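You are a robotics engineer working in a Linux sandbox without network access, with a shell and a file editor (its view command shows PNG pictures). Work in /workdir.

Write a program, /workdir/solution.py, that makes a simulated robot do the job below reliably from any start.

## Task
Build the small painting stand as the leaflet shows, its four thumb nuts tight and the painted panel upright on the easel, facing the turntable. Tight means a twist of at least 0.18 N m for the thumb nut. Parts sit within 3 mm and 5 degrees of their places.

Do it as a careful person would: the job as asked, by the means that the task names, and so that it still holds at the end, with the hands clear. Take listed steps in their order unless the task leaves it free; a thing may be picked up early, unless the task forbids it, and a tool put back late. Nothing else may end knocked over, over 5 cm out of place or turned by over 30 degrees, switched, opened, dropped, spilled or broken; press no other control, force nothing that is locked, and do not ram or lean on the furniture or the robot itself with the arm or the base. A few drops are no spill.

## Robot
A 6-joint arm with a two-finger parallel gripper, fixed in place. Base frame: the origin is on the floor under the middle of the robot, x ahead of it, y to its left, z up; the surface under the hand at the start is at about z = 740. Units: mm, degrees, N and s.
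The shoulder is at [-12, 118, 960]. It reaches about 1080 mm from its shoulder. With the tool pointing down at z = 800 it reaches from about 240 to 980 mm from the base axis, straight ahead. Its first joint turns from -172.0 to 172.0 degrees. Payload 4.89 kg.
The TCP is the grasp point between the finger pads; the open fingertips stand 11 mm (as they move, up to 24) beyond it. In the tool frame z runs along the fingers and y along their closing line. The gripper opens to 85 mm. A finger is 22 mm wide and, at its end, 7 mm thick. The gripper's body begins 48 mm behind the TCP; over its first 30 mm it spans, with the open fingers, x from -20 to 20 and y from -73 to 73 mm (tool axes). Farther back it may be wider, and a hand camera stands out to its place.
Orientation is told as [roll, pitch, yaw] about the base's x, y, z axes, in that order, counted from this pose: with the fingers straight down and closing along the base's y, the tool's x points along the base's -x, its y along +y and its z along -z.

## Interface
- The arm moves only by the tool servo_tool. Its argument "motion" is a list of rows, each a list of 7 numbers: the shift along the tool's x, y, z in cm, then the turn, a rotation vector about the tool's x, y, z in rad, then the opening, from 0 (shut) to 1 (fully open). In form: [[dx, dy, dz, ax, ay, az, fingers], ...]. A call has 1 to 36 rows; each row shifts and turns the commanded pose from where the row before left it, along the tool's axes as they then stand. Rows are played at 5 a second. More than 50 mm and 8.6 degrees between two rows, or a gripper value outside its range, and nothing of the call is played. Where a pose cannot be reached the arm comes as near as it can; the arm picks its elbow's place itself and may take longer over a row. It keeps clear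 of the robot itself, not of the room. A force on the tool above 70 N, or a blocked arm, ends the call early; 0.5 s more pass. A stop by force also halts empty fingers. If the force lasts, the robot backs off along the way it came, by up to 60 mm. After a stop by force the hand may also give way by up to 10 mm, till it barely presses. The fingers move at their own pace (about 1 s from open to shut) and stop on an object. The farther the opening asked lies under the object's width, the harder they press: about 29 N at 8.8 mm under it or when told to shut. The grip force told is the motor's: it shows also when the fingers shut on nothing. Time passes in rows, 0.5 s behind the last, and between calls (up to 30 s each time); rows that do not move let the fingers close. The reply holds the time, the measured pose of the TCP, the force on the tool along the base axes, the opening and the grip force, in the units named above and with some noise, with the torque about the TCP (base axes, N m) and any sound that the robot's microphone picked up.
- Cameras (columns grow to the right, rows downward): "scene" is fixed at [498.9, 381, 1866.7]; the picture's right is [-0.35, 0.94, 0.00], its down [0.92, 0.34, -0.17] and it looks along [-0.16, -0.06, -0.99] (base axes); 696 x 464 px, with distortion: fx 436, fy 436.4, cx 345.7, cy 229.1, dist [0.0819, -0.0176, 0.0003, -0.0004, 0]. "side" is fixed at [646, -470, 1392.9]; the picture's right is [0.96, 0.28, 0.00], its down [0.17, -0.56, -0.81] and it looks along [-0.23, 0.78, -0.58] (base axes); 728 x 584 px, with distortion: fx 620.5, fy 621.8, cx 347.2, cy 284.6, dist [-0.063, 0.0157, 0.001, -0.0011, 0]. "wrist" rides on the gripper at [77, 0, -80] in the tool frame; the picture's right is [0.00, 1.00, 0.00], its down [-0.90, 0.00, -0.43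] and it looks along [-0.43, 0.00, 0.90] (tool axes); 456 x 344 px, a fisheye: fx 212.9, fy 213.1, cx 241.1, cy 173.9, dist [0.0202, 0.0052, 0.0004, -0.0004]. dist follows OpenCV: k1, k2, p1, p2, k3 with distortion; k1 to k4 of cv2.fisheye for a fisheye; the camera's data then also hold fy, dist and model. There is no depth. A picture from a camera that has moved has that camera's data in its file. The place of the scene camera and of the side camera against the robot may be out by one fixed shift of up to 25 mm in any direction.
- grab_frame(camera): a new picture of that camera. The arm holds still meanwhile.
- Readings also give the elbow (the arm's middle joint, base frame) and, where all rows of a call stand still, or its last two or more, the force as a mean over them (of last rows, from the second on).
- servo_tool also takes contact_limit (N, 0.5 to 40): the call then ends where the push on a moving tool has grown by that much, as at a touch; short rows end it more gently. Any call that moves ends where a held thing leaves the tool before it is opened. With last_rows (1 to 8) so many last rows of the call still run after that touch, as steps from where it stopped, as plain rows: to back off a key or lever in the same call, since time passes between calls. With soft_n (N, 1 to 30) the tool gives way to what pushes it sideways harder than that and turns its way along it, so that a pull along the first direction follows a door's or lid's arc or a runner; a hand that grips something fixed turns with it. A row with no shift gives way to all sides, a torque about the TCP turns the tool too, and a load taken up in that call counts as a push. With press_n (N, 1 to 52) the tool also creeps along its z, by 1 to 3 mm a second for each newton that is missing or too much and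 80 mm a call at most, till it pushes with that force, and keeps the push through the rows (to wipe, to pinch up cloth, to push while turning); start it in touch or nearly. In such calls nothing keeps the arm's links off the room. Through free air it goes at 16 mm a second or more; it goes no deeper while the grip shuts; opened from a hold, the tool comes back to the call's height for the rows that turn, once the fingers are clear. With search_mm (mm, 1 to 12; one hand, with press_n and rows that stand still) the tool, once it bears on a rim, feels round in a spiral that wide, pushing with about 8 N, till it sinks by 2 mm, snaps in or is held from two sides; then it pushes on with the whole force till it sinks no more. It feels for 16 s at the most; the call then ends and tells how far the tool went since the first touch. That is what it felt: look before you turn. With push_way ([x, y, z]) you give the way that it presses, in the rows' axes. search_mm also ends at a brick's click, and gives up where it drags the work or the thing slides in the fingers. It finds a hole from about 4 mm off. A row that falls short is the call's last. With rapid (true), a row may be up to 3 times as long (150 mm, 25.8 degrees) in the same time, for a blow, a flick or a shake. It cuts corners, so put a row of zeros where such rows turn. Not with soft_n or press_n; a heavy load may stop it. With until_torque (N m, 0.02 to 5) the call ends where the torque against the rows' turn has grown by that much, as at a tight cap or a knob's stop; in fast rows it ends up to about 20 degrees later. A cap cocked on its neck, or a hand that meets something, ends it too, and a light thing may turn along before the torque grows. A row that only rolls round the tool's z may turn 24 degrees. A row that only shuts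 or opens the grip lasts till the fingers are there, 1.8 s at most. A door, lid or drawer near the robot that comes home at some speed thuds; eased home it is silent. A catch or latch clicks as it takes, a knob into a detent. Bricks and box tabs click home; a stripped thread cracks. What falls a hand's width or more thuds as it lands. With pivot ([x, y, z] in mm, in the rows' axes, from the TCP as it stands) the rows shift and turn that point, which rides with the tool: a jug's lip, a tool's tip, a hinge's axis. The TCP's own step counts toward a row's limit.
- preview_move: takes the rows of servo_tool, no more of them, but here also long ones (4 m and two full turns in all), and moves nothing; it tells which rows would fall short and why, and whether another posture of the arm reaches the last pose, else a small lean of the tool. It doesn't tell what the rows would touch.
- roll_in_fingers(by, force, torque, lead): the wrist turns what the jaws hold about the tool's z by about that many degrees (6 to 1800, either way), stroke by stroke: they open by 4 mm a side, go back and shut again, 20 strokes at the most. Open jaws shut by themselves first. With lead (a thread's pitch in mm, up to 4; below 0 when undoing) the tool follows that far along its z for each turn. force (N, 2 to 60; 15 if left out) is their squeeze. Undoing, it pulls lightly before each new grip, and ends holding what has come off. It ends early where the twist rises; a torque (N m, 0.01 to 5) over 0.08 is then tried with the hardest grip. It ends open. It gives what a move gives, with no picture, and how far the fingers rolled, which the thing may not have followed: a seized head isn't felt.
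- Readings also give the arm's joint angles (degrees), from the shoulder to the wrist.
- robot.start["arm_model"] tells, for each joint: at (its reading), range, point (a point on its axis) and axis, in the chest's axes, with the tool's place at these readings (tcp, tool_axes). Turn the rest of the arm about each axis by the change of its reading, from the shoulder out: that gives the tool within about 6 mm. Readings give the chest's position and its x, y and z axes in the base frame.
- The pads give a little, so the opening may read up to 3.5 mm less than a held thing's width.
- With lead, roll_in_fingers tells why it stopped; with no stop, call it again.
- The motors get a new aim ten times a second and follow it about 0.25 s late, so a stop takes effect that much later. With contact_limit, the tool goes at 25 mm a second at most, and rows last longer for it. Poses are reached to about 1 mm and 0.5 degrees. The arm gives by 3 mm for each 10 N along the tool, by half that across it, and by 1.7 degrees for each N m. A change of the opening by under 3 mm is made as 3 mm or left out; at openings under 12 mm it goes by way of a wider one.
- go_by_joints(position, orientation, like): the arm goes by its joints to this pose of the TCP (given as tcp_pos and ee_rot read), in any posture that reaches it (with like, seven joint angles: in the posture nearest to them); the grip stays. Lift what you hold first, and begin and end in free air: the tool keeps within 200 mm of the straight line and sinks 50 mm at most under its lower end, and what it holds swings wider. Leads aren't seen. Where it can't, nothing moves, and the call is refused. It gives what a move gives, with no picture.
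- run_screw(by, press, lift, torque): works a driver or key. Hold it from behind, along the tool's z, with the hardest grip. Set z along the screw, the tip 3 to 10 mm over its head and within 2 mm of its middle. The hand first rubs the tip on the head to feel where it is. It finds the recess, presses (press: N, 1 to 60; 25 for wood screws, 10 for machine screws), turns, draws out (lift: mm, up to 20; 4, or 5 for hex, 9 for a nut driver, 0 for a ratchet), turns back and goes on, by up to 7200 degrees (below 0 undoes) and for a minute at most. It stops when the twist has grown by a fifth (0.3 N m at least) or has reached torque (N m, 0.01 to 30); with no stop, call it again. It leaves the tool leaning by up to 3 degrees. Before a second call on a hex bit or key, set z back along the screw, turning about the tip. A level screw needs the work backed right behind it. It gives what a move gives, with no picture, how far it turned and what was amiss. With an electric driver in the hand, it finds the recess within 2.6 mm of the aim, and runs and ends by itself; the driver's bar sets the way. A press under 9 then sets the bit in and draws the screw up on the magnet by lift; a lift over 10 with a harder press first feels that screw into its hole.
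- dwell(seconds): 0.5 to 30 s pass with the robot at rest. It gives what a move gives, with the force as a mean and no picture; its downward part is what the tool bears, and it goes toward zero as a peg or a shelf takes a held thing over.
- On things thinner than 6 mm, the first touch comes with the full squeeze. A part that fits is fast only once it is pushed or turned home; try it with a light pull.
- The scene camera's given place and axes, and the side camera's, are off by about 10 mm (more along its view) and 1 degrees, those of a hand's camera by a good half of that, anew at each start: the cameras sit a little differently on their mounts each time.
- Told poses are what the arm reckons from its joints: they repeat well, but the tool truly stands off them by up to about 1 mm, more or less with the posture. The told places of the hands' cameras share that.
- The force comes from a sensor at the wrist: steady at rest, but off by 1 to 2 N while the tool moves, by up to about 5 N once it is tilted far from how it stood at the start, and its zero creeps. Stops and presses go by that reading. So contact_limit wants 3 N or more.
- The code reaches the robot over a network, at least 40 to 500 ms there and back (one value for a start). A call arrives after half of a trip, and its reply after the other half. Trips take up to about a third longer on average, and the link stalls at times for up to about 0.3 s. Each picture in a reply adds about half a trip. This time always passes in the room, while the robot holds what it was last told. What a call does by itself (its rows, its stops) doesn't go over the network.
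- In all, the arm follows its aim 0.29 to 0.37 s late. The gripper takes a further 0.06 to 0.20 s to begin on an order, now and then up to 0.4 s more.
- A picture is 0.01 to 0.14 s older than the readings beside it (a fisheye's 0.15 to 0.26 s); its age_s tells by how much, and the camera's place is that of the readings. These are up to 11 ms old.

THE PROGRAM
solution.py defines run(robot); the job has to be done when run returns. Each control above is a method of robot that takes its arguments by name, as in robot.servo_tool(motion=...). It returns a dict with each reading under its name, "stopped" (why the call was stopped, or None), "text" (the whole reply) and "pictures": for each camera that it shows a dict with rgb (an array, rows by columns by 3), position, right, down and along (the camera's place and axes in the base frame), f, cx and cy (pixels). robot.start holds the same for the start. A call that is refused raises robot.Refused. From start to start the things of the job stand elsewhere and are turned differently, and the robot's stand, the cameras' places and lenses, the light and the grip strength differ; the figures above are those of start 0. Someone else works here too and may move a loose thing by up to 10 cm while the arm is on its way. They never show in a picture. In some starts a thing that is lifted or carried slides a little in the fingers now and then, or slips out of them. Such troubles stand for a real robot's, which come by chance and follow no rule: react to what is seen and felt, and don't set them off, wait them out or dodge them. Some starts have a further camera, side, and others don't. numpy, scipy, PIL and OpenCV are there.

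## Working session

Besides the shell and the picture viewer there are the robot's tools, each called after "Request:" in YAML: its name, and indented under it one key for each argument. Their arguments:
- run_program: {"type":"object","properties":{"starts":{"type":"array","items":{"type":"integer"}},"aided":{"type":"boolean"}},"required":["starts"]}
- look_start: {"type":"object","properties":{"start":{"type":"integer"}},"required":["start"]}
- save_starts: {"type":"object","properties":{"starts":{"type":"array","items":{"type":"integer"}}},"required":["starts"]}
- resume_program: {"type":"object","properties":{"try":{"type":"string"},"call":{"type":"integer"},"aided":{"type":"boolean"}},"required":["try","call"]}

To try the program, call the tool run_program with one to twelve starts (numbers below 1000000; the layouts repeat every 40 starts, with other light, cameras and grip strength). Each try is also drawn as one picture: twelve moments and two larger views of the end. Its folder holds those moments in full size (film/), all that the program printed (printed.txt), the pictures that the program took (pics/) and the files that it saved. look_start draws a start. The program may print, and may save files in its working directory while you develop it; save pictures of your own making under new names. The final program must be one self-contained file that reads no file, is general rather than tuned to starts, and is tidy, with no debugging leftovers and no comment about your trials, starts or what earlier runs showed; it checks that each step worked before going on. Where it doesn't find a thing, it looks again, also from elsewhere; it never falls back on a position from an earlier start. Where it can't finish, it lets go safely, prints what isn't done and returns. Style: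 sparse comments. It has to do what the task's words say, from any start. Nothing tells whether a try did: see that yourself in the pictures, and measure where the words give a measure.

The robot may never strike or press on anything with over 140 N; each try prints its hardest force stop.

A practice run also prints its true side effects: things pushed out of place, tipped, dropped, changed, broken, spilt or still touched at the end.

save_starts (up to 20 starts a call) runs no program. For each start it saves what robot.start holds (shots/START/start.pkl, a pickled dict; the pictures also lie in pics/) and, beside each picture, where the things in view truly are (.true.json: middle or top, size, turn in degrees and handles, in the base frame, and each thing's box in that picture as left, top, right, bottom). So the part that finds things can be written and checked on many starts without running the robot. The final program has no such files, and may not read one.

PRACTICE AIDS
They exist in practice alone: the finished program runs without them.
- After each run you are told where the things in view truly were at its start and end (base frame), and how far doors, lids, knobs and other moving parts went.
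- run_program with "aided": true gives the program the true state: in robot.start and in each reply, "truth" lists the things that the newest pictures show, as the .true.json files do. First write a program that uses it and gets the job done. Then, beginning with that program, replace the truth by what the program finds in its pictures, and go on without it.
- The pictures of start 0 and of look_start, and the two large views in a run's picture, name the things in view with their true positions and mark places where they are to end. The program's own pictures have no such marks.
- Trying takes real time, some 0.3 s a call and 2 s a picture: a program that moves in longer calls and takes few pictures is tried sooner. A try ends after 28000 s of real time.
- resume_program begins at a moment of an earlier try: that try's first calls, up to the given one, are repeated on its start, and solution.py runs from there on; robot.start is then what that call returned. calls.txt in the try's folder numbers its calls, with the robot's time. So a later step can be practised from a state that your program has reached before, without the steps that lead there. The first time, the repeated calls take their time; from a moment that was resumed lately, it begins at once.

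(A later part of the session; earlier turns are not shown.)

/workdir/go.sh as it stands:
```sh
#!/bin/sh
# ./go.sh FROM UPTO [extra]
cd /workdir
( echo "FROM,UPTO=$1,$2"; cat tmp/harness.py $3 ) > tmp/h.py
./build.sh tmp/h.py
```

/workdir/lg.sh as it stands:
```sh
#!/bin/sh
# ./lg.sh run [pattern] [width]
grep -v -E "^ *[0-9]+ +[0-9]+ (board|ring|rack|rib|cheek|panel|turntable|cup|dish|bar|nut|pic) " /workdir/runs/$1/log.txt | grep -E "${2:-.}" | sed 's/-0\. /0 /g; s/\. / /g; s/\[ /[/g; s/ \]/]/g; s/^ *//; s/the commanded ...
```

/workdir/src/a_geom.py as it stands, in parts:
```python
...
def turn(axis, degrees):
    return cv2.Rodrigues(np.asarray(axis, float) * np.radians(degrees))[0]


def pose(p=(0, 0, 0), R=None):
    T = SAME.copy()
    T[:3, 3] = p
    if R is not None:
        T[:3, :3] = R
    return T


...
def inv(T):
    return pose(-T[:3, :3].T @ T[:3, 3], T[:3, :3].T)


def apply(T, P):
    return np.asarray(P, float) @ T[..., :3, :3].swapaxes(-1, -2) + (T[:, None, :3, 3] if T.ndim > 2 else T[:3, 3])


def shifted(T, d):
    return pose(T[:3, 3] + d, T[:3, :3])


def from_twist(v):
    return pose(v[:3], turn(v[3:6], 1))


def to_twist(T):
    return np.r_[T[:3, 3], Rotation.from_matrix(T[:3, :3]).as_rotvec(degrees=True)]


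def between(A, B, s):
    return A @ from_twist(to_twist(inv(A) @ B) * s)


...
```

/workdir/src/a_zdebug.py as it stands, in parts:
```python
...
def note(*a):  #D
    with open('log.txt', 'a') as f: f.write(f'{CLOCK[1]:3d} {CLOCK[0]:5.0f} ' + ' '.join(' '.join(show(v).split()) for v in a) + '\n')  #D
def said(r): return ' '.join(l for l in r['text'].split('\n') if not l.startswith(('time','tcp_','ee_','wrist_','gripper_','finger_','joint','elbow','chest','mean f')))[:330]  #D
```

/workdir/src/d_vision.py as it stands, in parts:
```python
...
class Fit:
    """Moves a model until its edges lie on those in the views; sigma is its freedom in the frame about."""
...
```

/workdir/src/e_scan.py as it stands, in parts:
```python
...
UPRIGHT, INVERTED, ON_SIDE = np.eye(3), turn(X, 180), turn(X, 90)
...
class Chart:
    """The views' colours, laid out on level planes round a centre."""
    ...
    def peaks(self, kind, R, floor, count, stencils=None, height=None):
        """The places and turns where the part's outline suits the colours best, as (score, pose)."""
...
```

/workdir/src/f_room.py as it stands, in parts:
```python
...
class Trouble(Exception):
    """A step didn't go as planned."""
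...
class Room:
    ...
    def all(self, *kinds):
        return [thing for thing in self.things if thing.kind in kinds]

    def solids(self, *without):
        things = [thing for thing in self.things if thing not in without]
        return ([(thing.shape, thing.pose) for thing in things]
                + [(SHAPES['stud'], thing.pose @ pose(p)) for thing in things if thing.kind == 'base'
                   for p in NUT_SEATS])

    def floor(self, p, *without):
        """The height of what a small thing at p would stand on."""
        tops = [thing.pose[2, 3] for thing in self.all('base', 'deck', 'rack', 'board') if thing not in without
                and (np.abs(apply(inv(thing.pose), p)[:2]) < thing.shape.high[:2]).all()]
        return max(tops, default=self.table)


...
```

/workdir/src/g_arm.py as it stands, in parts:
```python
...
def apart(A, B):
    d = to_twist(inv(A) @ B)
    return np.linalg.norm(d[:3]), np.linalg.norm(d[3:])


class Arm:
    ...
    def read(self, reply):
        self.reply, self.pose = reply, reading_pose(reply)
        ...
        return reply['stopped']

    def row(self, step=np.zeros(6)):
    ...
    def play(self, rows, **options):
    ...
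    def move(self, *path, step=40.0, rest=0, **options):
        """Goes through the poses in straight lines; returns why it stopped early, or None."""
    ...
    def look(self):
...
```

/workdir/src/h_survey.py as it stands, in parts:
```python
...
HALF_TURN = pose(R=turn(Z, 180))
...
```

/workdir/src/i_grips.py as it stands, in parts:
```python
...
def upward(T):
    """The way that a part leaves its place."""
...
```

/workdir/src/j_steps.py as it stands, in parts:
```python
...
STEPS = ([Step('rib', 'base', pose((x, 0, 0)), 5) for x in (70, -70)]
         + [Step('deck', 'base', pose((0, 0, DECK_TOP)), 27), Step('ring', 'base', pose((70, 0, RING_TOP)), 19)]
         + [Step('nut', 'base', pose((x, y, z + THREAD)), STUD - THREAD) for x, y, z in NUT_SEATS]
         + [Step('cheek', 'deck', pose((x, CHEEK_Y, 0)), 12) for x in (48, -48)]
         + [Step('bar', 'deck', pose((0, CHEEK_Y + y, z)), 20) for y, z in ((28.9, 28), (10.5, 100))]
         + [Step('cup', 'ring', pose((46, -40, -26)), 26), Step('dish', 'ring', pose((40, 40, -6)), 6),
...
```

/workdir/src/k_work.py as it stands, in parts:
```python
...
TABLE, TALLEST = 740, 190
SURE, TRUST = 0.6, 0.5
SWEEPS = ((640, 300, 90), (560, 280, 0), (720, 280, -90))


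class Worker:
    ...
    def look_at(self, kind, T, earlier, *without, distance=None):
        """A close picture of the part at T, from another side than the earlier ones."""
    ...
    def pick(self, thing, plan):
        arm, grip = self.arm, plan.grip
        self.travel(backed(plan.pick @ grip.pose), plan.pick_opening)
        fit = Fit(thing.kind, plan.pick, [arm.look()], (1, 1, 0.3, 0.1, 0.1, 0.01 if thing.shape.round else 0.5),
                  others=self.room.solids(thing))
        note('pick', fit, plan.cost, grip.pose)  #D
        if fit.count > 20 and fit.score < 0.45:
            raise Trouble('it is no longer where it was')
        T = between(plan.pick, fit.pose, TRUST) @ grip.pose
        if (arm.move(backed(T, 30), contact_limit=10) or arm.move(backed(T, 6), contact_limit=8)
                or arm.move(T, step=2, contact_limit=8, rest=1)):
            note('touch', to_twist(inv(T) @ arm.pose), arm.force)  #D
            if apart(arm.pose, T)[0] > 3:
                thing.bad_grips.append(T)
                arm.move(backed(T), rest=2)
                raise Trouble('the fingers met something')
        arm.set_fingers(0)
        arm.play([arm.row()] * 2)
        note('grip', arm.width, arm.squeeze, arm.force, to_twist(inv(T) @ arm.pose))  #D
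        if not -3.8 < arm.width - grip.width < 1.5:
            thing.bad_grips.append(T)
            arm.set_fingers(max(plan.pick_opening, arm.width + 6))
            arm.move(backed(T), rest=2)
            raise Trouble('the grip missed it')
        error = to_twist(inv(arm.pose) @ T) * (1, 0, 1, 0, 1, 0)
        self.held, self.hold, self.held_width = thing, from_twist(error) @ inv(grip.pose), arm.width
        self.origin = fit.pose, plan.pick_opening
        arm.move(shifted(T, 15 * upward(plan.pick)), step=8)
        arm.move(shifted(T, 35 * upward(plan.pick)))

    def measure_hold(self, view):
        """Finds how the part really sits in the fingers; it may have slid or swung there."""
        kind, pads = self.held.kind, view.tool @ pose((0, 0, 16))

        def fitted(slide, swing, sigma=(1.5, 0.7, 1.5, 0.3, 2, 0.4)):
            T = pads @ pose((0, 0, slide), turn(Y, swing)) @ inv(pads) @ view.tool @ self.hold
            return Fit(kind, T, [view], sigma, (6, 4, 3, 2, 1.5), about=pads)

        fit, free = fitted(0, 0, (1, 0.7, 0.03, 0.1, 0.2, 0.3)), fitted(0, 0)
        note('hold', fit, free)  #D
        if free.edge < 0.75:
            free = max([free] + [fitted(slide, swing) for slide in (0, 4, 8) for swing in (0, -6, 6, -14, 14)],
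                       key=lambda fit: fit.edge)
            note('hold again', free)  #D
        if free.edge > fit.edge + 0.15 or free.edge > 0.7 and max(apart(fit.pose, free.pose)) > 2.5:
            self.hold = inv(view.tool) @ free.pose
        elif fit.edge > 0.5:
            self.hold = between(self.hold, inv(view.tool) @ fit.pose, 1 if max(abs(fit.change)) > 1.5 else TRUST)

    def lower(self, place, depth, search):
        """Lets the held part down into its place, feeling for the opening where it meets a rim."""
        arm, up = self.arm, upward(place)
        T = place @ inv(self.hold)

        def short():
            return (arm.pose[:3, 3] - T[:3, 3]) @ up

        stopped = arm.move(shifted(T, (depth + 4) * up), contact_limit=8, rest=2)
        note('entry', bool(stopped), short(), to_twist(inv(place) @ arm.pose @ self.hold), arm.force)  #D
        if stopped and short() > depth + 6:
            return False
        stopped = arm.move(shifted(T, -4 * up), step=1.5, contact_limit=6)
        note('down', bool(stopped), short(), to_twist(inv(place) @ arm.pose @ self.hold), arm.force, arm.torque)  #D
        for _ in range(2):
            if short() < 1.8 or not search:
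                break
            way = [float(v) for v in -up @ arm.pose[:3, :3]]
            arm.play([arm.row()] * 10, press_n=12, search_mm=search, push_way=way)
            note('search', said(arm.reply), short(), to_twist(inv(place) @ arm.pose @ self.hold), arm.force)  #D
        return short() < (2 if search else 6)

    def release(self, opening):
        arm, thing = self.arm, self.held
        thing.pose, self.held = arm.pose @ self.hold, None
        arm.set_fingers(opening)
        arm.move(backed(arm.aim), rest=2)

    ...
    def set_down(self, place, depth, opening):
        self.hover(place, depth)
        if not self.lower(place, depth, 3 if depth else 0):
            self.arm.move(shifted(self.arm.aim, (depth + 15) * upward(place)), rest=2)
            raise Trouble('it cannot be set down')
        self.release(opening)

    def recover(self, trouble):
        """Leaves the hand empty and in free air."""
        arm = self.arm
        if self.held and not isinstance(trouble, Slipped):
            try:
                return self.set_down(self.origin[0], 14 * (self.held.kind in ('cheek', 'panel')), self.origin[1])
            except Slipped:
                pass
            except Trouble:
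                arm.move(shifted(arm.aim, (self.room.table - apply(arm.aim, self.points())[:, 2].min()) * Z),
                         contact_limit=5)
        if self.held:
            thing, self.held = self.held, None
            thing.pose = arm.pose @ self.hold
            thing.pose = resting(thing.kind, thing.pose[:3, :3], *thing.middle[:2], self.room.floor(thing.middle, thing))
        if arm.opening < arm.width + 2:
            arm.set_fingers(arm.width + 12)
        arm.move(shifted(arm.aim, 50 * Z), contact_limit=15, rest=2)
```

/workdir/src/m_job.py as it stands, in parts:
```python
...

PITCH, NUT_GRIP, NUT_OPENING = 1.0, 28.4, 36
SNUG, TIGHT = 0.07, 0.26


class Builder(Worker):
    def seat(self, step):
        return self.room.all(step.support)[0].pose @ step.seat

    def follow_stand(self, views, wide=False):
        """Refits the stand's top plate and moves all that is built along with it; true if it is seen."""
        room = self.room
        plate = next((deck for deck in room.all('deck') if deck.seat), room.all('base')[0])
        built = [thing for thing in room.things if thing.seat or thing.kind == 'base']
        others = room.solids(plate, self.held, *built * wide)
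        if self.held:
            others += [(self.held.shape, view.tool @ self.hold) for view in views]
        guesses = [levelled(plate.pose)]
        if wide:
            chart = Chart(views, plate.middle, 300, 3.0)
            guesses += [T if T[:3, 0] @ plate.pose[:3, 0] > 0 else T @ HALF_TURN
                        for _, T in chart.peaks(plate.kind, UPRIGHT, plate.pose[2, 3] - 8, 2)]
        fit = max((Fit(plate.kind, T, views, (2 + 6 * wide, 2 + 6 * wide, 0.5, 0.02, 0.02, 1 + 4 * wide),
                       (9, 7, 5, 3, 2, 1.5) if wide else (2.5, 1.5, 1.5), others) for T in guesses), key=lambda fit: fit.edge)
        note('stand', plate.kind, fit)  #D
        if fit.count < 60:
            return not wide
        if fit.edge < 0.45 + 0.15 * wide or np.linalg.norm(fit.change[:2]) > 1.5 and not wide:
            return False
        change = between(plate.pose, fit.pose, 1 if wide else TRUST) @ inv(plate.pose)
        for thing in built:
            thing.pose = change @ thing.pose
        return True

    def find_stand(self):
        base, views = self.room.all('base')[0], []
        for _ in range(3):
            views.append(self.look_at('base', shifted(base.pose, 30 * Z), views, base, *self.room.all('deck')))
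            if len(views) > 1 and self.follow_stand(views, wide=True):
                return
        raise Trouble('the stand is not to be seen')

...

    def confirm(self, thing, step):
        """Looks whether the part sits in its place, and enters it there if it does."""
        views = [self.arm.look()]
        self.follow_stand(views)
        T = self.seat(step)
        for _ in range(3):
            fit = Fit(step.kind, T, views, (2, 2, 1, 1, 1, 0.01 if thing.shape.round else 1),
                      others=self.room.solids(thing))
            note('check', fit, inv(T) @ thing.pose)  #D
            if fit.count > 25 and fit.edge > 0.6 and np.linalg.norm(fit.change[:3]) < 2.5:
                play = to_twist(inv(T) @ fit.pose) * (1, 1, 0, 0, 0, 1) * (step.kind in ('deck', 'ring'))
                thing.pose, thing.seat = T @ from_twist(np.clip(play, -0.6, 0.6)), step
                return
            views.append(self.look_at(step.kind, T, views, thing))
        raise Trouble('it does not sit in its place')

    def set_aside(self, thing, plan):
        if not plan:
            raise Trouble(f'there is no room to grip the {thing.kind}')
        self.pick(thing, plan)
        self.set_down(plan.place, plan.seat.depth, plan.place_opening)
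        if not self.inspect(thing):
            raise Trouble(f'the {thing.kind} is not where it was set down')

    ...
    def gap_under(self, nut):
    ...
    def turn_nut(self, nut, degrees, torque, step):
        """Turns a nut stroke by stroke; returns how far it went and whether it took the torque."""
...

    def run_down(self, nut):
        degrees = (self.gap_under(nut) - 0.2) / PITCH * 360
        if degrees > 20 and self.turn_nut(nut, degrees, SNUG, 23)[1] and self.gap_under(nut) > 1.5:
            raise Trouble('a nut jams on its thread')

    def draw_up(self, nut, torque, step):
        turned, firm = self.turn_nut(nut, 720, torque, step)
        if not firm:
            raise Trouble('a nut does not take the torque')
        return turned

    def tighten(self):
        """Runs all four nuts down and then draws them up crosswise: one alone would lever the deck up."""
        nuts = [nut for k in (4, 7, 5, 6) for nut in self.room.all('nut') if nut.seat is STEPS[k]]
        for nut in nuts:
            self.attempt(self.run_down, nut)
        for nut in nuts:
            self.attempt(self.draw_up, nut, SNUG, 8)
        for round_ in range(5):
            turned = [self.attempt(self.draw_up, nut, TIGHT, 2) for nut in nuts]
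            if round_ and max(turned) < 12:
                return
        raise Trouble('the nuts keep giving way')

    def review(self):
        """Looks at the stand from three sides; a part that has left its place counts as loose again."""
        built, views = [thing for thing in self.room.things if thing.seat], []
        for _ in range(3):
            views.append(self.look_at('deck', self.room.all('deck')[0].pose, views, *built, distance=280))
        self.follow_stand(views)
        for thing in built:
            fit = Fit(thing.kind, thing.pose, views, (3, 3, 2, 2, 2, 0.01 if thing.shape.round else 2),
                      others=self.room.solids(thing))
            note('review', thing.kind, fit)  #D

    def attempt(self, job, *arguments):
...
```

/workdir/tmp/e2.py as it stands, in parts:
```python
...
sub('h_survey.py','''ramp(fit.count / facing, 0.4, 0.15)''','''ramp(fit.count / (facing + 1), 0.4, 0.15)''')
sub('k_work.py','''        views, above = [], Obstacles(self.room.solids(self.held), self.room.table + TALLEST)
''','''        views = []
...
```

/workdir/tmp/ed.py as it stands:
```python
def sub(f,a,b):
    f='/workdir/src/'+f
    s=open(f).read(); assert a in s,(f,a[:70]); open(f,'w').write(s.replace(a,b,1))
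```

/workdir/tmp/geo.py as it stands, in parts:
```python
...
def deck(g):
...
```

```bash
cd /workdir && ./lg.sh 023_start0 "" 330 | awk '$1>=50 && $1<=58'; echo; ./lg.sh 023_start15 "" 330 | awk '$1>=75 && $1<=114' | grep -v inspect; echo; for s in 0 7 22 15; do ./lg.sh 023_start$s "search" 330; done | cut -c1-300
```

```text
50   142 hold <[335.8 370.8 771.1 0.1 -0.1 -57.2] d[0.8 -0.2 0 0 0 -0.1] e1.00 c0.05 s0.53 n68> <[335.7 370.7 770.8 -0.7 -0.1 -57.2] d[0.8 -0.2 0.3 0.1 0.8 -0.1] e1.00 c0.05 s0.53 n68>
50   142 stand base <[374.5 311 750.6 0 0 122.6] d[-0.2 -0.2 -0.5 0 0 -0.1] e0.96 c0.70 s0.83 n256>
51   144 entry False 8.53 [-1.1 0.6 8.5 0 -0.1 0.3] [0.3 -0.1 0.7]
52   146 down True 4.53 [-0.4 0.8 4.5 0 -0.1 0.2] [-0.1 -0.5 0.8] [0 -0.1 0]
53   154 search : [0.5, -1.6, 0.0] stopped in row 10:sank;  0.33 [0.6 -0.1 0.3 0 1.3 -0.5] [-1.2 1.2 0.5]
56   157 stand base <[374.7 311.3 750.8 0 0 122.6] d[0.1 0.2 0 0 0 0] e0.97 c0.68 s0.83 n294>
56   157 check <[337.5 370.2 751 0.2 0.2 122.5] d[0.6 0.1 0.2 -0.2 0.1 -0.2] e1.00 c0.12 s0.56 n135> [-0.6 0.2 0.4 0 1.3 179.5]
57   159 CK 1 cpu 50.42
57   159 STEP 1 rib

75   164 hold <[659.8 61.5 772.1 0.2 0.3 16.5] d[0 0 0 0 0.1 -0.1] e1.00 c0.06 s0.53 n72> <[659.8 61.6 773.5 0.7 0.3 16.5] d[0 0.1 -1 0 0.6 -0.1] e1.00 c0.07 s0.54 n72>
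75   164 stand base <[593.6 40.6 751.6 0 0 -163.5] d[0.6 -0.6 0.2 0 0 -0.1] e0.78 c0.65 s0.71 n124>
76   166 entry False 8.84 [-0.2 0.7 8.7 -0.2 -0.1 -0.1] [0.5 0.1 -0.5]
77   168 down True 2.74 [0.2 0.1 2.8 0.1 -0.2 -0.1] [0.6 -0.4 -0.9] [0 0 -0.]
78   185 search : [-0.8, -1.2, -0.4] -1.06 [-1.6 -1 -0.9 0.1 1.4 0] [-2 -4.4 8.5]
81   188 stand base <[591.3 40.5 751.5 0 0 -163.6] d[-2 -0.4 0.1 0 0 -0.2] e0.77 c0.79 s0.78 n181>
81   188 check <[658.4 59.9 751 -0.1 -0.4 -163.5] d[-2 -0.9 -0.4 0 0.4 0] e1.00 c0.28 s0.64 n134> [1.6 1 -0.9 0.1 1.4 -180]
82   190 CK 2 cpu 54.42
82   190 STEP 2 deck
91   204 pick <[494.9 297.5 762.3 -0.1 0.1 -87.9] d[0.5 0.2 0.6 0.1 0.1 0.1] e1.00 c0.94 s0.97 n334> 0.27 [0 2 11.9 180 0 -90]
96   212 grip 24.00 21.80 [-0.4 0.4 -0.4] [0.4 -0.2 0.4 0 0.1 0]
100   218 hold <[593.9 39.7 826.9 -0.4 -0.3 -163.3] d[-0.8 0.3 0 0 0.3 -0.1] e0.97 c0.81 s0.89 n229> <[593.7 39.7 827.3 -0.2 -0.2 -163.4] d[-0.8 0.1 -0.3 -0.2 0.1 -0.1] e0.98 c0.80 s0.89 n228>
100   218 stand base <[593.7 39.8 751.6 0 0 -163.2] d[0.4 -1 0.1 0 0 0.2] e0.43 c-0.09 s0.17 n24>
101   220 entry False 30.66 [-0.3 -0.7 30.7 0.1 0.1 0.1] [0.2 -0.3 -3.8]
102   224 down True 7.26 [0.7 -0.4 7.3 -0.1 -0.1 -0.2] [-0.5 -0.4 -3.8] [0 0 -0.]
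103   233 search : [-2.5, -0.1, -4.7] stopped in row 10:sank;  -0.84 [3 -0.4 -0.8 -0.4 0.2 -0.4] [0.7 0.2 -2.4]
106   235 stand base <[594 41.1 751.4 0 0 -163.7] d[0.6 0.2 0 0 0 -0.3] e0.00 c0.00 s0.00 n4>
106   235 check <[589.9 40.3 785.1 -0.1 -0.1 -163.6] d[-3.5 -0.6 -0.3 0 0.1 -0.2] e0.99 c0.89 s0.94 n318> [3 -0.4 -0.8 -0.4 0.2 -0.4]
110   242 check <[589.7 40.4 784.8 -0.3 -0.1 -163.7] d[-3.7 -0.4 -0.6 0.2 0.1 -0.2] e0.97 c0.84 s0.90 n854> [3 -0.4 -0.8 -0.4 0.2 -0.4]
112   246 check <[589.6 40.6 785 -0.1 -0.1 -163.7] d[-3.8 -0.2 -0.4 0.1 0.1 -0.3] e0.96 c0.84 s0.90 n1373> [3 -0.4 -0.8 -0.4 0.2 -0.4]
114   255 TROUBLE Trouble('it does not sit in its place')

53   154 search : [0.5, -1.6, 0.0] stopped in row 10:sank;  0.33 [0.6 -0.1 0.3 0 1.3 -0.5] [-1.2 1.2 0.5]
126   326 search : [-2.7, -1.8, -0.6] -0.89 [0 3.2 -0.9 0.4 0.9 0.1] [7.5 -0.7 8.7]
199   486 search : [-0.1, -0.5, -0.3] stopped in row 10:sank;  0.93 [-0.4 -0.2 0.9 -0.4 -0.1 0.4] [0.9 1.1 2.2]
248   586 search : [-0.4, 0.9, 0.1] stopped in row 10:sank;  1.71 [0.9 -0.3 1.7 0.1 0.4 0.1] [-0.5 -0.5 0.2]
559  1375 search : [-0.7, -0.4, -10.9] stopped in row 10:sank;  2.48 [0.6 1.7 2.5 0.2 0.1 0.1] [-0.8 -1 2.9]
560  1393 search : [-1.0, -0.2, -0.6] 1.68 [0.8 1.7 1.7 -0.4 0.2 0.3] [2.9 -0.1 7.9]
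585  1465 search : [0.3, -1.7, -0.7] 5.45 [-1.2 0.6 5.5 -0.3 -0.3 -0.1] [-0.3 0.3 4.8]
586  1482 search : [-1.4, 1.0, -0.4] 5.05 [-0.7 1.6 5 0 0.2 0.2] [-0.5 -1.7 9]
597  1525 search : [-1.6, -0.2, -0.6] 4.87 [-0.3 0.8 5 -0.7 0.3 0.6] [0.8 -0.6 10.4]
598  1542 search : [-1.6, 0.0, -0.1] 4.47 [0.6 3 4.5 -0.3 0.3 0] [3.4 -0.9 7.3]
609  1584 search : [-2.7, -4.4, -1.9] 14.29 [-1.9 3 14.4 -0.8 -0.1 -0.2] [1.3 1.8 7.1]
610  1601 search : [4.1, -2.8, -0.9] 13.49 [-5.1 1.2 13.6 -0.8 -0.8 -0.2] [-0.2 3.9 5.1]
481  1202 search : [-0.5, 2.4, -0.3] 5.76 [-1.2 0.1 5.7 0.3 -0.5 0.8] [1.9 -1.6 5.5]
482  1219 search : [-1.7, 0.4, 0.2] 5.76 [-1.2 0.1 5.6 1.1 -0.7 0.9] [6.7 -1.8 6.9]
493  1261 search : [-0.2, 0.0, -0.5] 10.48 [0.6 1.2 10.4 0.6 -0.2 0.4] [3.9 -0.7 5.5]
494  1278 search : [-1.1, 1.2, 0.1] 10.78 [-0.2 -0.4 10.7 0.4 -0.4 -0.1] [3.6 -0.9 7.5]
505  1320 search : [1.2, -4.3, 0.0] 10.12 [3.7 2.7 10.1 0.5 0.5 -0.2] [-0.5 1.8 9.1]
506  1337 search : [-2.3, -4.1, -0.6] 9.52 [7.3 2.6 9.4 1.5 0.8 -0.9] [6.2 2.8 6.4]
517  1379 search : [0.3, 2.2, -0.3] 9.99 [-1.4 -0.6 10 -0.3 -0.4 -0.9] [-3.1 -1.1 7.1]
518  1396 search : [2.1, 0.6, -0.3] 9.70 [-2.7 1.2 9.8 -0.5 -0.1 -0.8] [-3.8 -0.4 7.8]
543  1465 search : [0.3, 1.0, -0.3] 3.12 [-0.2 0.1 3.2 -0.2 -0.2 0.4] [-4.5 -2.1 9.7]
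544  1482 search : [-0.9, 1.4, -0.3] 2.92 [-0.6 0.5 2.9 0.4 -0.6 1.2] [1.3 -2.9 7.5]
555  1526 search : [-0.8, 1.2, -0.1] 2.29 [0 0 2.2 0.5 -0.5 0.5] [3 -2 6.3]
556  1543 search : [-0.4, 1.0, -0.1] 2.29 [-0.8 -1.3 2.3 0.2 -0.7 -0.6] [2.2 -3.7 7.2]
567  1587 search : [1.6, -5.2, 0.0] 2.47 [2.7 3 2.4 0.8 1 -0.6] [2 5 3.7]
568  1604 search : [-2.3, 6.9, -0.6] 1.77 [-0.7 -0.1 1.7 0.2 -0.9 -2.5] [-1.7 -4.5 7.8]
126   269 search : [-1.8, -1.1, -7.0] stopped in row 10:sank;  -0.31 [-1 1.1 -0.3 -0.2 0 0] [-0.1 -0.2 2]
202   432 search : [-0.3, -0.1, -0.3] stopped in row 10:sank;  -0.10 [-0.8 -0.4 -0.1 -0.9 -0.2 -0.8] [0.2 0.3 1.7]
78   185 search : [-0.8, -1.2, -0.4] -1.06 [-1.6 -1 -0.9 0.1 1.4 0] [-2 -4.4 8.5]
103   233 search : [-2.5, -0.1, -4.7] stopped in row 10:sank;  -0.84 [3 -0.4 -0.8 -0.4 0.2 -0.4] [0.7 0.2 -2.4]
135   288 search : [-2.5, -0.5, -23.9] stopped in row 10:sank;  -0.97 [2.1 -0.3 -1 0 1 -0.1] [0.1 0.5 -3.9]
160   332 search : [-3.4, -0.3, -19.4] stopped in row 10:sank;  -0.61 [2.8 -1.1 -0.6 -2.3 0 -0.1] [0.8 0 0.6]
192   407 search : [-3.2, 0.3, -1.0] stopped in row 10:sank;  -0.84 [2.3 -1.8 -0.8 -0.2 2.3 -0.7] [0.4 0.6 0.7]
310   630 search : [-0.3, 0.1, -6.2] stopped in row 10:sank;  -0.34 [0.2 -0.2 -0.3 -0.1 -0.1 -0.4] [1.1 0.1 0]
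358   720 search : [-0.4, -0.2, -0.3] stopped in row 10:sank;  1.35 [0.4 0 1.4 -0.9 -0.1 0.1] [0.3 0.2 -0.3]
412   819 search : [-0.2, -0.3, -0.3] stopped in row 10:sank;  1.64 [0.1 0.6 1.7 -1 -0.3 0] [-0.4 -0.1 1.3]
```

```bash
cd /workdir && python3 - <<'EOF'
import re,glob
for f in sorted(glob.glob('runs/023_start*/log.txt')):
    kind=''
    L=open(f).read().split('\n')
    for i,l in enumerate(L):
        w=l.split()
        if len(w)<3: continue
        if w[2]=='STEP': kind=w[4]
        if w[2]=='hold' and w[3]!='again' and kind in('cheek','rib'):
            ds=re.findall(r'd\[(.*?)\] e([\d.]+)',l)
            down=next((x for x in L[i:i+8] if ' down ' in x),'- - - - -').split()
            print(f.split('/')[1][4:],w[0],kind,ds[0],' '.join(down[4:12]))
EOF
```

```text
start0 50 rib (' 0.8 -0.2 0. 0. 0. -0.1', '1.00') 4.53 [-0.4 0.8 4.5 -0. -0.1 0.2] [-0.1
start0 75 rib (' 0.1 -0.2 -0. -0. 0. -0.1', '1.00') -1.11 [-0.2 -0.3 -1.1 -0.1 -0.2 0.3] [0.5
start0 556 cheek ('-0.4 0.3 -0. -0.1 -0. -0.1', '0.23') 13.28 [ 1.1 1.5 13.3 0.1 -0.1 0.2]
start0 582 cheek (' 1.4 -0.1 0. 0.1 0.1 -0. ', '0.58') 6.15 [ 0. -0.2 6.2 -0.1 -0.1 0.2]
start0 594 cheek ('-0.3 -0.1 0. 0. -0. 0. ', '0.57') 5.77 [-0.3 1. 5.7 0.2 0. 0.1] [-0.7
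start0 606 cheek ('0.9 0.1 0. 0.1 0. 0.1', '0.62') 16.29 [ 0.2 -0.1 16.3 -0.1 -0. 0.2]
start0 619 cheek ('-0.5 0.1 -0. -0. -0. 0.1', '0.49') 0.09 [ 0.4 0. 0.1 -0.4 -0.2 0.3]
start0 641 cheek (' 0.9 -0. 0. 0.1 0. 0.1', '0.66') -0.41 [ 0.2 0.3 -0.4 -0.1 -0.1 0.1]
start1 50 rib (' 0.2 0.2 -0. 0. 0. -0.1', '1.00') -0.22 [ 0.3 -0.6 -0.2 -0. 0.2 0.1]
start1 74 rib (' 0.3 0.2 -0. 0. 0. -0.1', '0.98') -0.66 [-0.1 0.2 -0.6 -0.1 0.1 0.2] [-0.3
start1 550 cheek (' 0.7 -0. 0. 0.1 -0.1 -0.1', '0.63') -0.65 [-0.4 1. -0.7 0.1 0.1 -0.1] [-0.2
start1 574 cheek (' 0.2 0.1 -0. 0. 0. -0.1', '0.64') -0.44 [-0.4 0.2 -0.4 -0. 0. 0.3] [-0.6
start15 51 rib ('-0.6 0. -0. 0. 0. -0.1', '0.99') -0.57 [-0.6 -0.1 -0.6 -0. 0.3 0.2] [
start15 75 rib ('-0. 0. -0. 0. 0.1 -0.1', '1.00') 2.74 [ 0.2 0.1 2.8 0.1 -0.2 -0.1]
start22 52 rib (' 0.1 0.2 -0. -0. -0. -0. ', '0.96') -1.24 [ 0.4 0.7 -1.2 0.1 0. -0.1]
start22 75 rib ('-0.1 0.2 -0. -0. 0. -0. ', '0.98') -1.08 [-0. -1.2 -1.1 0. 0. -0.2] [-0.1
start27 53 rib ('-0.1 0.2 0. -0.1 -0.1 -0.1', '0.88') 0.14 [-0.2 0. 0.1 0. 0.1 0. ]
start27 77 rib (' 0.2 0. 0. -0. 0. -0.1', '0.90') -0.71 [-0.2 0.1 -0.6 -0.1 -0. 0. ]
start27 549 cheek (' 0.5 -0.2 -0. 0.1 0. 0.2', '0.49') 6.81 [ 0.2 -0.2 6.8 -0.1 -0.1 -0.2]
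start27 574 cheek (' 0.2 0.3 0. -0.1 0. -0.5', '0.64') 6.64 [ 0.1 -0.5 6.7 -0.2 0. -0.
start3 52 rib ('-0. -0.1 -0. 0.1 0.1 0.2', '1.00') -0.45 [-0.1 -0.1 -0.5 -0. 0.1 -0.1] [-0.1
start3 76 rib ('-0.2 -0.1 -0. 0. -0. 0. ', '1.00') -0.43 [-0.1 -0.1 -0.4 0. 0.1 0. ]
start3 490 cheek (' 0.7 -0.3 -0. 0. 0. 0.2', '0.63') 0.30 [-0.1 1. 0.3 0. 0.1 -0.2] [-0.4
start3 514 cheek (' 0.2 -0.3 -0. 0. 0. 0.3', '0.79') 1.14 [-0.2 0.5 1.2 -0.2 0.2 0.1] [0.8
start7 51 rib ('-0.2 0.2 -0. 0. 0. 0.1', '0.98') -1.00 [-0.3 0.1 -1. -0. -0.2 -0. ]
start7 75 rib ('-0.4 0.2 -0. 0. 0. 0.1', '1.00') -1.09 [-0. 0. -1.1 0. 0.1 0. ]
start7 478 cheek ('-0.1 0.1 -0. -0. 0. -0. ', '0.50') 5.96 [ 0.2 -0.6 6. -0.2 0. 0.1]
start7 490 cheek (' 0.1 -0. 0. -0. -0. -0. ', '0.58') 11.28 [ 0.2 -0.3 11.3 -0. 0. -0.1]
start7 502 cheek (' 0.3 -0.3 -0. 0.1 0.1 0.3', '0.59') 10.42 [ 0.1 -0.6 10.5 -0.3 0.1 -0.3]
start7 514 cheek (' 0.2 0.3 0. -0.2 0.1 -0.1', '0.94') 10.40 [ 0.3 -0.6 10.4 -0.2 -0.2 0.
start7 540 cheek (' 0.5 -0.2 0. 0. 0. 0.3', '0.56') 3.72 [ 0.1 -1. 3.8 -0.3 -0.1 -0.2]
start7 552 cheek (' 0.8 0.1 0. -0. -0. -0.1', '0.58') 2.49 [ 0.5 0.1 2.4 0.2 -0.1 0.1]
start7 564 cheek (' 0.2 0. 0. -0. -0.1 -0.1', '0.60') 2.47 [ 0.2 -0.4 2.5 -0.1 -0.3 -0.1]
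start7 590 cheek (' 0.2 0.1 -0. 0. 0. 0. ', '0.67') 0.01 [ 0.1 0.2 0.1 -0. -0.1 0.1]
start8 51 rib (' 0.4 0.3 0. 0. -0. 0.1', '1.00') -0.47 [-0. -0.3 -0.5 -0. 0.1 -0. ]
```

```bash
cd /workdir && cp -r src tmp/src_bak3 && cat > tmp/e1.py <<'EOF'
exec(open('/workdir/tmp/ed.py').read())
import re
def swap(f,start,end,new):
    f='/workdir/src/'+f; s=open(f).read(); i=s.index(start); j=s.index(end,i+1) if end else len(s)
    open(f,'w').write(s[:i]+new+s[j:])
swap('k_work.py','    def measure_hold','    def release','''    def measure_hold(self, view):
        """Finds how the part really sits in the fingers; it may have slid there."""
        kind, pads, T = self.held.kind, view.tool @ pose((0, 0, 16)), view.tool @ self.hold
        if kind in EDGE_ON:
            return

        def fitted(slide, sigma, reaches):
            return Fit(kind, shifted(T, -slide * Z), [view], sigma, reaches, about=pads)

        fit = fitted(0, (1, 0.7, 0.03, 0.1, 0.2, 0.3), (6, 4, 3, 2, 1.5))
        slid = max((fitted(slide, (1.5, 0.7, 1.5, 0.3, 0.3 if self.held.shape.round else 2, 0.4), (5, 3, 2, 1.5))
                    for slide in (0, 4, 8)), key=lambda fit: fit.edge)
        note('hold', fit, slid, to_twist(inv(T) @ slid.pose))  #D
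        if slid.edge > fit.edge + 0.15 or slid.edge > max(0.7, fit.edge) and max(apart(fit.pose, slid.pose)) > 2.5:
            self.hold = inv(view.tool) @ slid.pose
        elif fit.edge > 0.5:
            self.hold = between(self.hold, inv(view.tool) @ fit.pose, 1 if max(abs(fit.change)) > 1.5 else TRUST)

    def in_slot(self, up):
        """Whether the held plate, let down as far as it goes, meets a wall on both sides."""
        arm = self.arm
        start = shifted(arm.pose, 0.6 * up)
        walls = 0
        for side in (1, -1):
            arm.move(start, rest=1)
            walls += bool(arm.move(start @ pose((0, 2.5 * side, 0)), step=0.6, contact_limit=3.5, rest=1))
            note('probe', walls, to_twist(inv(start) @ arm.pose), arm.force)  #D
        arm.move(start, rest=1)
        return walls == 2

    def lower(self, place, depth, search):
        """Lets the held part down into its place, feeling for the opening where it meets a rim; true if it is in."""
        arm, up = self.arm, upward(place)
        T = place @ inv(self.hold)

        def short():
            return (arm.pose[:3, 3] - T[:3, 3]) @ up

        def push(rows, newtons, **options):
            way = [float(v) for v in -up @ arm.pose[:3, :3]]
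            arm.play([arm.row()] * rows, press_n=newtons, push_way=way, **options)
            note('push', options, said(arm.reply), short(), to_twist(inv(place) @ arm.pose @ self.hold), arm.force)  #D

        stopped = arm.move(shifted(T, (depth + 4) * up), contact_limit=8, rest=2)
        note('entry', bool(stopped), short(), to_twist(inv(place) @ arm.pose @ self.hold), arm.force)  #D
        if stopped and short() > depth + SLIDE:
            return False
        if not stopped:
            arm.move(shifted(T, -4 * up), step=1.5, contact_limit=6)
        note('down', bool(stopped), short(), to_twist(inv(place) @ arm.pose @ self.hold), arm.force, arm.torque)  #D
        if not depth or short() < 1.8:
            return True
        inside = max(2, depth - 3)
        push(6, 12 if short() < inside else 8)
        if short() < inside or self.held.kind in EDGE_ON and short() < SLIDE and self.in_slot(up):
            return True
        for _ in range(2):
            before = short()
            push(10, 12, search_mm=search)
            if short() < max(inside, before - depth + 1.5):
                return True
        return False

''')
sub('k_work.py',"SURE, TRUST = 0.6, 0.5\n","SURE, TRUST = 0.6, 0.5\nSLIDE = 12  # how far a part may have slid in the fingers unseen\nEDGE_ON = ('rib', 'cheek', 'panel')  # held so that the camera sees little but their edge\n")
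sub('k_work.py',"self.lower(place, depth, 3 if depth else 0)","self.lower(place, depth, 3)")
sub('k_work.py',"self.origin = fit.pose, plan.pick_opening","sunk = self.room.floor(thing.middle, thing) - apply(fit.pose, thing.shape.P)[:, 2].min()\n        self.origin = fit.pose, sunk * (sunk > 3), plan.pick_opening")
sub('k_work.py',"self.set_down(self.origin[0], 14 * (self.held.kind in ('cheek', 'panel')), self.origin[1])","self.set_down(*self.origin)")
swap('m_job.py','PITCH, NUT_GRIP','    def find_stand','''PITCH, NUT_GRIP, NUT_OPENING = 1.0, 28.4, 36
SNUG, JAMMED, TIGHT = 0.07, 0.15, (0.26, 0.22, 0.195)
PLANAR = np.array([1, 1, 0, 0, 0, 1])


class Builder(Worker):
    def seat(self, step):
        return self.room.all(step.support)[0].pose @ step.seat

    def built(self):
        return [thing for thing in self.room.things if thing.seat or thing.kind == 'base']

    def shift_stand(self, change):
        for thing in self.built():
            thing.pose = change @ thing.pose

    def follow_stand(self, views, wide=False):
        """Refits the stand's top plate and moves all that is built along with it; false if it is not there."""
        room, built = self.room, self.built()
        plate = next((deck for deck in room.all('deck') if deck.seat), room.all('base')[0])
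        around = room.solids(self.held, *built)
        if self.held:
            around += [(self.held.shape, view.tool @ self.hold) for view in views]
        guesses = [plate.pose]
        if wide:
            chart = Chart(views, plate.middle, 300, 3.0)
            guesses += [T if T[:3, 0] @ plate.pose[:3, 0] > 0 else T @ HALF_TURN
                        for _, T in chart.peaks(plate.kind, UPRIGHT, plate.pose[2, 3] - 8, 2)]

        def fitted(T):
            on_it = [(shape, T @ inv(plate.pose) @ U) for shape, U in room.solids(plate, *set(room.things) - set(built))]
            return Fit(plate.kind, T, views, (2 + 6 * wide, 2 + 6 * wide, 0.5, 0.02, 0.02, 1 + 4 * wide),
                       (9, 7, 5, 3, 2, 1.5) if wide else (2.5, 1.5, 1.5), around + on_it)

        fit = max(map(fitted, guesses), key=lambda fit: fit.edge)
        note('stand', plate.kind, fit)  #D
        if fit.count < 60:
            return not wide
        change = to_twist(inv(plate.pose) @ fit.pose) * PLANAR
        shift = np.linalg.norm(change[:2])
        if fit.edge < 0.45 + 0.1 * wide or shift > 1.5 and not wide:
            return False
        self.shift_stand(plate.pose @ from_twist(change * (1 if wide or shift > 0.8 else TRUST)) @ inv(plate.pose))
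        return True

''')
swap('m_job.py','    def confirm','    def set_aside','''    def sits(self, thing, step, views):
        """Whether the views show the part in its place; it is entered there if they do."""
        T, tall = self.seat(step), step.kind == 'cheek'
        fit = Fit(step.kind, T, views, (3, 3, 1, 1, 1, 0.01 if thing.shape.round else 1), (5, 3, 2, 1.5)[tall:],
                  self.room.solids(thing))
        note('check', fit, inv(T) @ thing.pose)  #D
        if (fit.count < 25 or fit.edge < (0.45 if tall else 0.6) or abs(fit.change[2]) > 2
                or np.linalg.norm(fit.change[:2]) > (7 if step.kind == 'deck' else 2.5)
                or np.linalg.norm(fit.change[3:5]) > 3):
            return False
        error = to_twist(inv(T) @ fit.pose) * PLANAR * (step.kind in ('deck', 'ring'))
        thing.pose, thing.seat = T @ from_twist(np.clip(error, -0.6, 0.6)), step
        if step.kind == 'deck':
            self.shift_stand(T @ from_twist(error) @ inv(thing.pose))
        return True

    def confirm(self, thing, step):
        """Looks whether the part sits in its place, from further sides if need be."""
        views = [self.arm.look()]
        if step.kind != 'deck' and not self.follow_stand(views):
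            self.find_stand()
        while not self.sits(thing, step, views):
            if len(views) == 3:
                raise Trouble('it does not sit in its place')
            views.append(self.look_at(step.kind, self.seat(step), views, thing))

''')
swap('m_job.py','    def run_down','    def review','''    def run_down(self, nut):
        degrees = (self.gap_under(nut) - 0.4) / PITCH * 360
        if degrees > 20 and self.turn_nut(nut, degrees, JAMMED, 23)[1] and self.gap_under(nut) > 1.5:
            raise Trouble('a nut jams on its thread')

    def make_snug(self, nut):
        if not self.turn_nut(nut, 720, SNUG, 8)[1]:
            raise Trouble('a nut does not come down')

    def draw_up(self, nut):
        """Turns a snug nut until it takes the torque, or a smaller one where the fingers slip; returns the turn."""
        total = 0
        for torque in TIGHT:
            turned, firm = self.turn_nut(nut, 150, torque, 2)
            total += turned
            if firm:
                return total
        raise Trouble('a nut does not take the torque')

    def tighten(self):
        """Runs all four nuts down and then draws them up crosswise: one alone would lever the deck up."""
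        nuts = [nut for k in (4, 7, 5, 6) for nut in self.room.all('nut') if nut.seat is STEPS[k]]
        for job in (self.run_down, self.make_snug):
            for nut in nuts:
                self.attempt(job, nut)
        for done in range(1, 6):
            turned = max([self.attempt(self.draw_up, nut) for nut in nuts])
            if done > 1 and turned < (8 if done == 2 else 35):
                break

''')
EOF
python3 tmp/e1.py && ./go.sh "('023_start27',14)" 18 && grep CK runs/023_start{1,3,27}/log.txt | tail -30 | grep "CK 14"
```

```text
runs/023_start3/log.txt:622  1424 CK 14 cpu 133.67
runs/023_start27/log.txt:657  1461 CK 14 cpu 128.64
```

```bash
cd /workdir && grep -E "CK 1[34]" runs/023_start1/log.txt; ls runs/023_start1; tail -3 runs/023_start1/log.txt | cut -c1-200
```

```text
628  1331 CK 13 cpu 130.94
652  1375 CK 14 cpu 134.55
calls.txt
ck0.pkl
ck1.pkl
ck10.pkl
ck11.pkl
ck12.pkl
ck13.pkl
ck14.pkl
ck2.pkl
ck3.pkl
ck4.pkl
ck5.pkl
ck6.pkl
ck7.pkl
ck8.pkl
ck9.pkl
film
film.png
log.txt
pics
printed.txt
solution.py
720  1522 inspect dish <[322. 792.1 739. 0. -0. -0.1] d[-0.1 0.1 -0.4 0. -0. -0. ] e0.55 c0.41 s0.48 n485>
720  1522 TROUBLE Trouble('there is no clear way')
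722  1528 GIVE UP there is no clear way
```

Request:
resume_program:
  try: "023_start27"
  call: 657

```text
start 27: the program ran to its end; ended at 1716 s after 128 calls; force stops 0; side effects: none; picture: runs/024_start27/film.png
truly, at the start (base frame, mm): steel base plate middle [427.0, 461.0, 772.0], turned 129.0 degrees; truss rib middle [439.0, 242.0, 768.0], turned -45.0 degrees; truss rib middle [468.0, 214.0, 768.0], turned -45.0 degrees; deck plate middle [225.0, 631.0, 758.0], turned -45.0 degrees; ring arm middle [743.0, 243.0, 757.0], turned -51.0 degrees; easel cheek middle [500.0, 189.0, 812.0], turned -45.0 degrees; easel cheek middle [528.0, 161.0, 812.0], turned -45.0 degrees; cross bar middle [563.0, 280.0, 762.0], turned -45.0 degrees; cross bar middle [614.0, 496.0, 751.0], turned -46.0 degrees; small turntable middle [85.0, 749.0, 754.0], turned -46.0 degrees; rinse cup middle [354.0, 585.0, 766.0], turned -135.0 degrees; palette dish middle [294.0, 826.0, 749.0], turned 35.0 degrees; painted panel middle [624.0, 341.0, 834.0], turned -45.0 degrees; thumb nut middle [-9.0, 611.0, 748.0], turned 29.0 degrees; thumb nut middle [94.0, 523.0, 748.0], turned 153.0 degrees; thumb nut middle [363.0, 728.0, 748.0], turned -59.0 degrees
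truly, at the end (base frame, mm): steel base plate middle [426.0, 461.0, 772.0], turned 129.0 degrees; truss rib middle [383.0, 516.0, 761.0], turned -51.0 degrees; truss rib middle [470.0, 406.0, 761.0], turned -51.0 degrees; deck plate middle [426.0, 461.0, 781.0], turned 129.0 degrees; ring arm middle [363.0, 539.0, 787.0], turned 129.0 degrees; easel cheek middle [408.0, 385.0, 839.0], turned 128.0 degrees; easel cheek middle [348.0, 460.0, 839.0], turned 128.0 degrees; cross bar middle [356.0, 404.0, 824.0], turned 129.0 degrees; cross bar middle [370.0, 416.0, 896.0], turned 129.0 degrees; small turntable middle [472.0, 497.0, 787.0], turned -82.0 degrees; rinse cup middle [385.0, 576.0, 790.0], turned -141.0 degrees; palette dish middle [326.0, 522.0, 794.0], turned 16.0 degrees; painted panel middle [383.0, 427.0, 882.0], turned 129.0 degrees; thumb nut middle [400.0, 350.0, 793.0], turned 7.0 degrees; thumb nut middle [312.0, 459.0, 798.0], turned 103.0 degrees; thumb nut middle [540.0, 462.0, 793.0], turned -96.0 degrees
trouble 16 there is no room to grip the panel
```

```bash
cd /workdir && ./lg.sh 024_start27 "" 250 | head -70
```

```text
657     0 STEP 14 dish
663  1471 inspect dish <[293.5 826.5 739.5 0 0 0] d[0 0 0 0 0 -0.] e0.82 c0.63 s0.73 n178>
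666  1479 pick <[293.1 826.4 739.6 0 0 165] d[-0.4 -0.1 0.1 0 0 0] e0.80 c0.64 s0.72 n89> 1.42 [0 0 29.8 180 0 90]
671  1488 grip 51.50 40.60 [0.2 -0.4 1.2] [0.1 0.1 0.1 0.1 0 0.1]
675  1494 hold <[325.3 521.2 804.4 0.1 0.1 144] d[0.2 0 0 0 0 0] e0.84 c0.45 s0.64 n61> <[325.2 521.1 804.5 0.2 0.1 144] d[0.3 0 -0.1 0 0.1 0] e0.84 c0.44 s0.64 n61> [0 0.3 0.1 0.1 0 0]
675  1494 stand deck <[425.9 461.7 783.9 0 0 128.7] d[-0.3 -0.1 0.6 0 0 0.1] e0.88 c0.71 s0.80 n132>
676  1496 entry False 9.70 [-0.6 0.3 9.7 0.1 0.2 0.2] [0.2 -0.4 0.9]
677  1498 down False 0.70 [-0.5 -0.1 0.7 0.1 0.2 0.2] [0.2 -0.3 1.7] [0.1 0.1 0]
680  1502 stand deck <[426.1 461.9 783.7 0 0 128.7] d[0.1 0.1 0.3 0 0 0] e0.89 c0.72 s0.81 n191>
680  1502 check <[326.3 523.1 781.7 0 -0.1 128.7] d[1 1.4 -1.6 0.1 0 0] e0.84 c0.68 s0.76 n57> [-0.4 -0.2 0.7 0.1 0.2 15.2]
681  1503 CK 15 cpu 6.70
681  1503 STEP 15 turntable
687  1515 inspect turntable <[84.4 749.7 742.4 0 0 0] d[0 0 0.1 0 0 0] e0.97 c0.94 s0.90 n118>
690  1526 pick <[84.2 749.7 742.5 0 0 180] d[-0.2 0 0.2 0 0 0] e1.00 c0.86 s0.93 n61> 2.87 [0 0 33.4 180 0 90]
695  1535 grip 52.40 40.80 [0.8 -0.4 1.6] [0.1 0.1 -0.3 -0.2 -0.1 0.2]
699  1543 hold <[471.6 497.8 798.4 0.2 -0.1 143.7] d[-0.4 0 0 0 0.2 0] e1.00 c0.83 s0.91 n59> <[471.7 498 798 0.2 0 143.7] d[-0.7 0.1 0.4 0.1 0.1 0] e1.00 c0.85 s0.93 n61> [0.1 -0.6 -0.4 0.1 0.1 0]
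699  1543 stand deck <[425.9 461.6 784 0 0 128.6] d[-0.2 -0.1 0.7 0 0 -0.1] e0.93 c0.79 s0.86 n177>
700  1545 entry False 12.02 [-0.3 0.2 12 0.2 0 0.1] [0.1 -0.7 0.6]
701  1548 down False -0.48 [-0.5 0.2 -0.5 0.1 0 0.1] [0.5 -0.6 1.8] [0.1 0.1 0]
704  1551 stand deck <[425.9 461.9 784.1 0 0 128.6] d[-0.1 0.2 0.8 0 0 0] e0.96 c0.82 s0.89 n226>
704  1551 check <[471.2 497.7 775.2 0.8 0.1 128.6] d[0 -0.2 -0.1 -0.5 0.5 0] e1.00 c0.92 s0.96 n94> [-0.6 0.1 -0.5 0.1 0 15.1]
705  1552 CK 16 cpu 16.09
705  1552 STEP 16 panel
711  1564 inspect panel <[628.4 345.9 744.6 5.5 -0.1 -45.1] d[0 0 0 0 0 -0.] e0.88 c0.44 s0.66 n381>
711  1564 paint 2.80
714  1572 pick <[628.8 345.8 744.6 5.5 -0.1 -44.9] d[0.3 -0.1 0 0 -0.1 0.2] e0.93 c0.75 s0.84 n173> 2.38 [0 0 174.2 180 0 180]
719  1580 grip 3.90 38.20 [0.5 -0.4 1.5] [-0.2 -0.3 -0.2 -0.1 -0.1 0.1]
723  1590 stand deck <[426.4 462 784.2 0 0 128.5] d[0.5 0.2 0.8 0 0 -0.2] e0.90 c0.75 s0.83 n322>
724  1592 entry False 21.79 [0.5 -0.3 21.8 -0.1 -0.1 0] [0.2 -0.4 0.7]
725  1597 down False 0.53 [0 -0.5 0.6 -0.1 0 0] [0.1 -1 1.8] [0.1 0 0]
728  1600 stand deck <[426.7 461.3 784.5 0 0 128.5] d[0.5 -0.6 1.1 0 0 0] e0.91 c0.72 s0.81 n312>
728  1600 check <[398 435.8 793.7 -11.6 0.3 128.7] d[-0.8 -3.5 -0.1 -0.2 -0.2 0.2] e0.90 c0.29 s0.60 n121> [0.3 -0.4 0.5 -0.1 0 0.1]
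732  1611 check <[398.2 436 792.6 -11.6 -0.8 128.9] d[0.4 -4.6 -1.2 0.7 0.4 0.4] e0.75 c0.07 s0.41 n299> [0.3 -0.4 0.5 -0.1 0 0.1]
734  1615 check <[398.2 436.2 792.9 -11.6 -0.7 128.7] d[0.2 -4.3 -1 0.6 0.3 0.2] e0.80 c0.28 s0.54 n443> [0.3 -0.4 0.5 -0.1 0 0.1]
734  1615 TROUBLE Trouble('it does not sit in its place')
740  1625 inspect panel <[397.7 438.7 791.7 -12.1 0.2 128.2] d[0 0 0 0 0 0.] e0.76 c0.12 s0.44 n492>
740  1625 paint 11.23
742  1636 inspect panel <[398.1 439.5 791.8 -12.3 0.1 128.3] d[0 0.1 0.1 0 -0.1 0] e0.72 c0.02 s0.37 n740>
742  1636 paint 13.89
744  1642 inspect panel <[398.1 438.9 791.6 -12.2 0.3 128.4] d[0.2 0.4 0.3 0.3 -0.1 0] e0.68 c-0.04 s0.32 n991>
744  1642 paint 11.22
760  1665 candidate panel <[916.6 221.4 743.3 -87.5 1.4 -43.9] d[9.7 -0.6 5.1 2.8 -0.7 1.1] e0.89 c0.86 s0.86 n206>
765  1679 inspect panel <[909.8 228.9 760.3 90 0 134.9] d[-0.3 0.3 0 0 0 0] e0.71 c0.59 s0.63 n436>
765  1679 paint 39.66
765  1679 TROUBLE Trouble('there is no room to grip the panel')
771  1689 inspect panel <[909.5 229.5 761.6 90 0 134.9] d[-0.1 0.2 0.1 0 0 0] e0.71 c0.59 s0.63 n436>
771  1689 paint 40.03
771  1689 TROUBLE Trouble('there is no room to grip the panel')
777  1699 inspect panel <[909.2 229.7 761.5 90 0 134.9] d[-0.3 0.3 -0.1 0 0 0] e0.71 c0.59 s0.63 n436>
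777  1699 paint 40.06
777  1699 TROUBLE Trouble('there is no room to grip the panel')
783  1709 inspect panel <[909 229.7 761.7 90 0 134.9] d[-0.4 0.4 -0.2 0 0 0.1] e0.71 c0.62 s0.64 n436>
783  1709 paint 40.08
783  1709 TROUBLE Trouble('there is no room to grip the panel')
785  1716 GIVE UP there is no room to grip the panel
```

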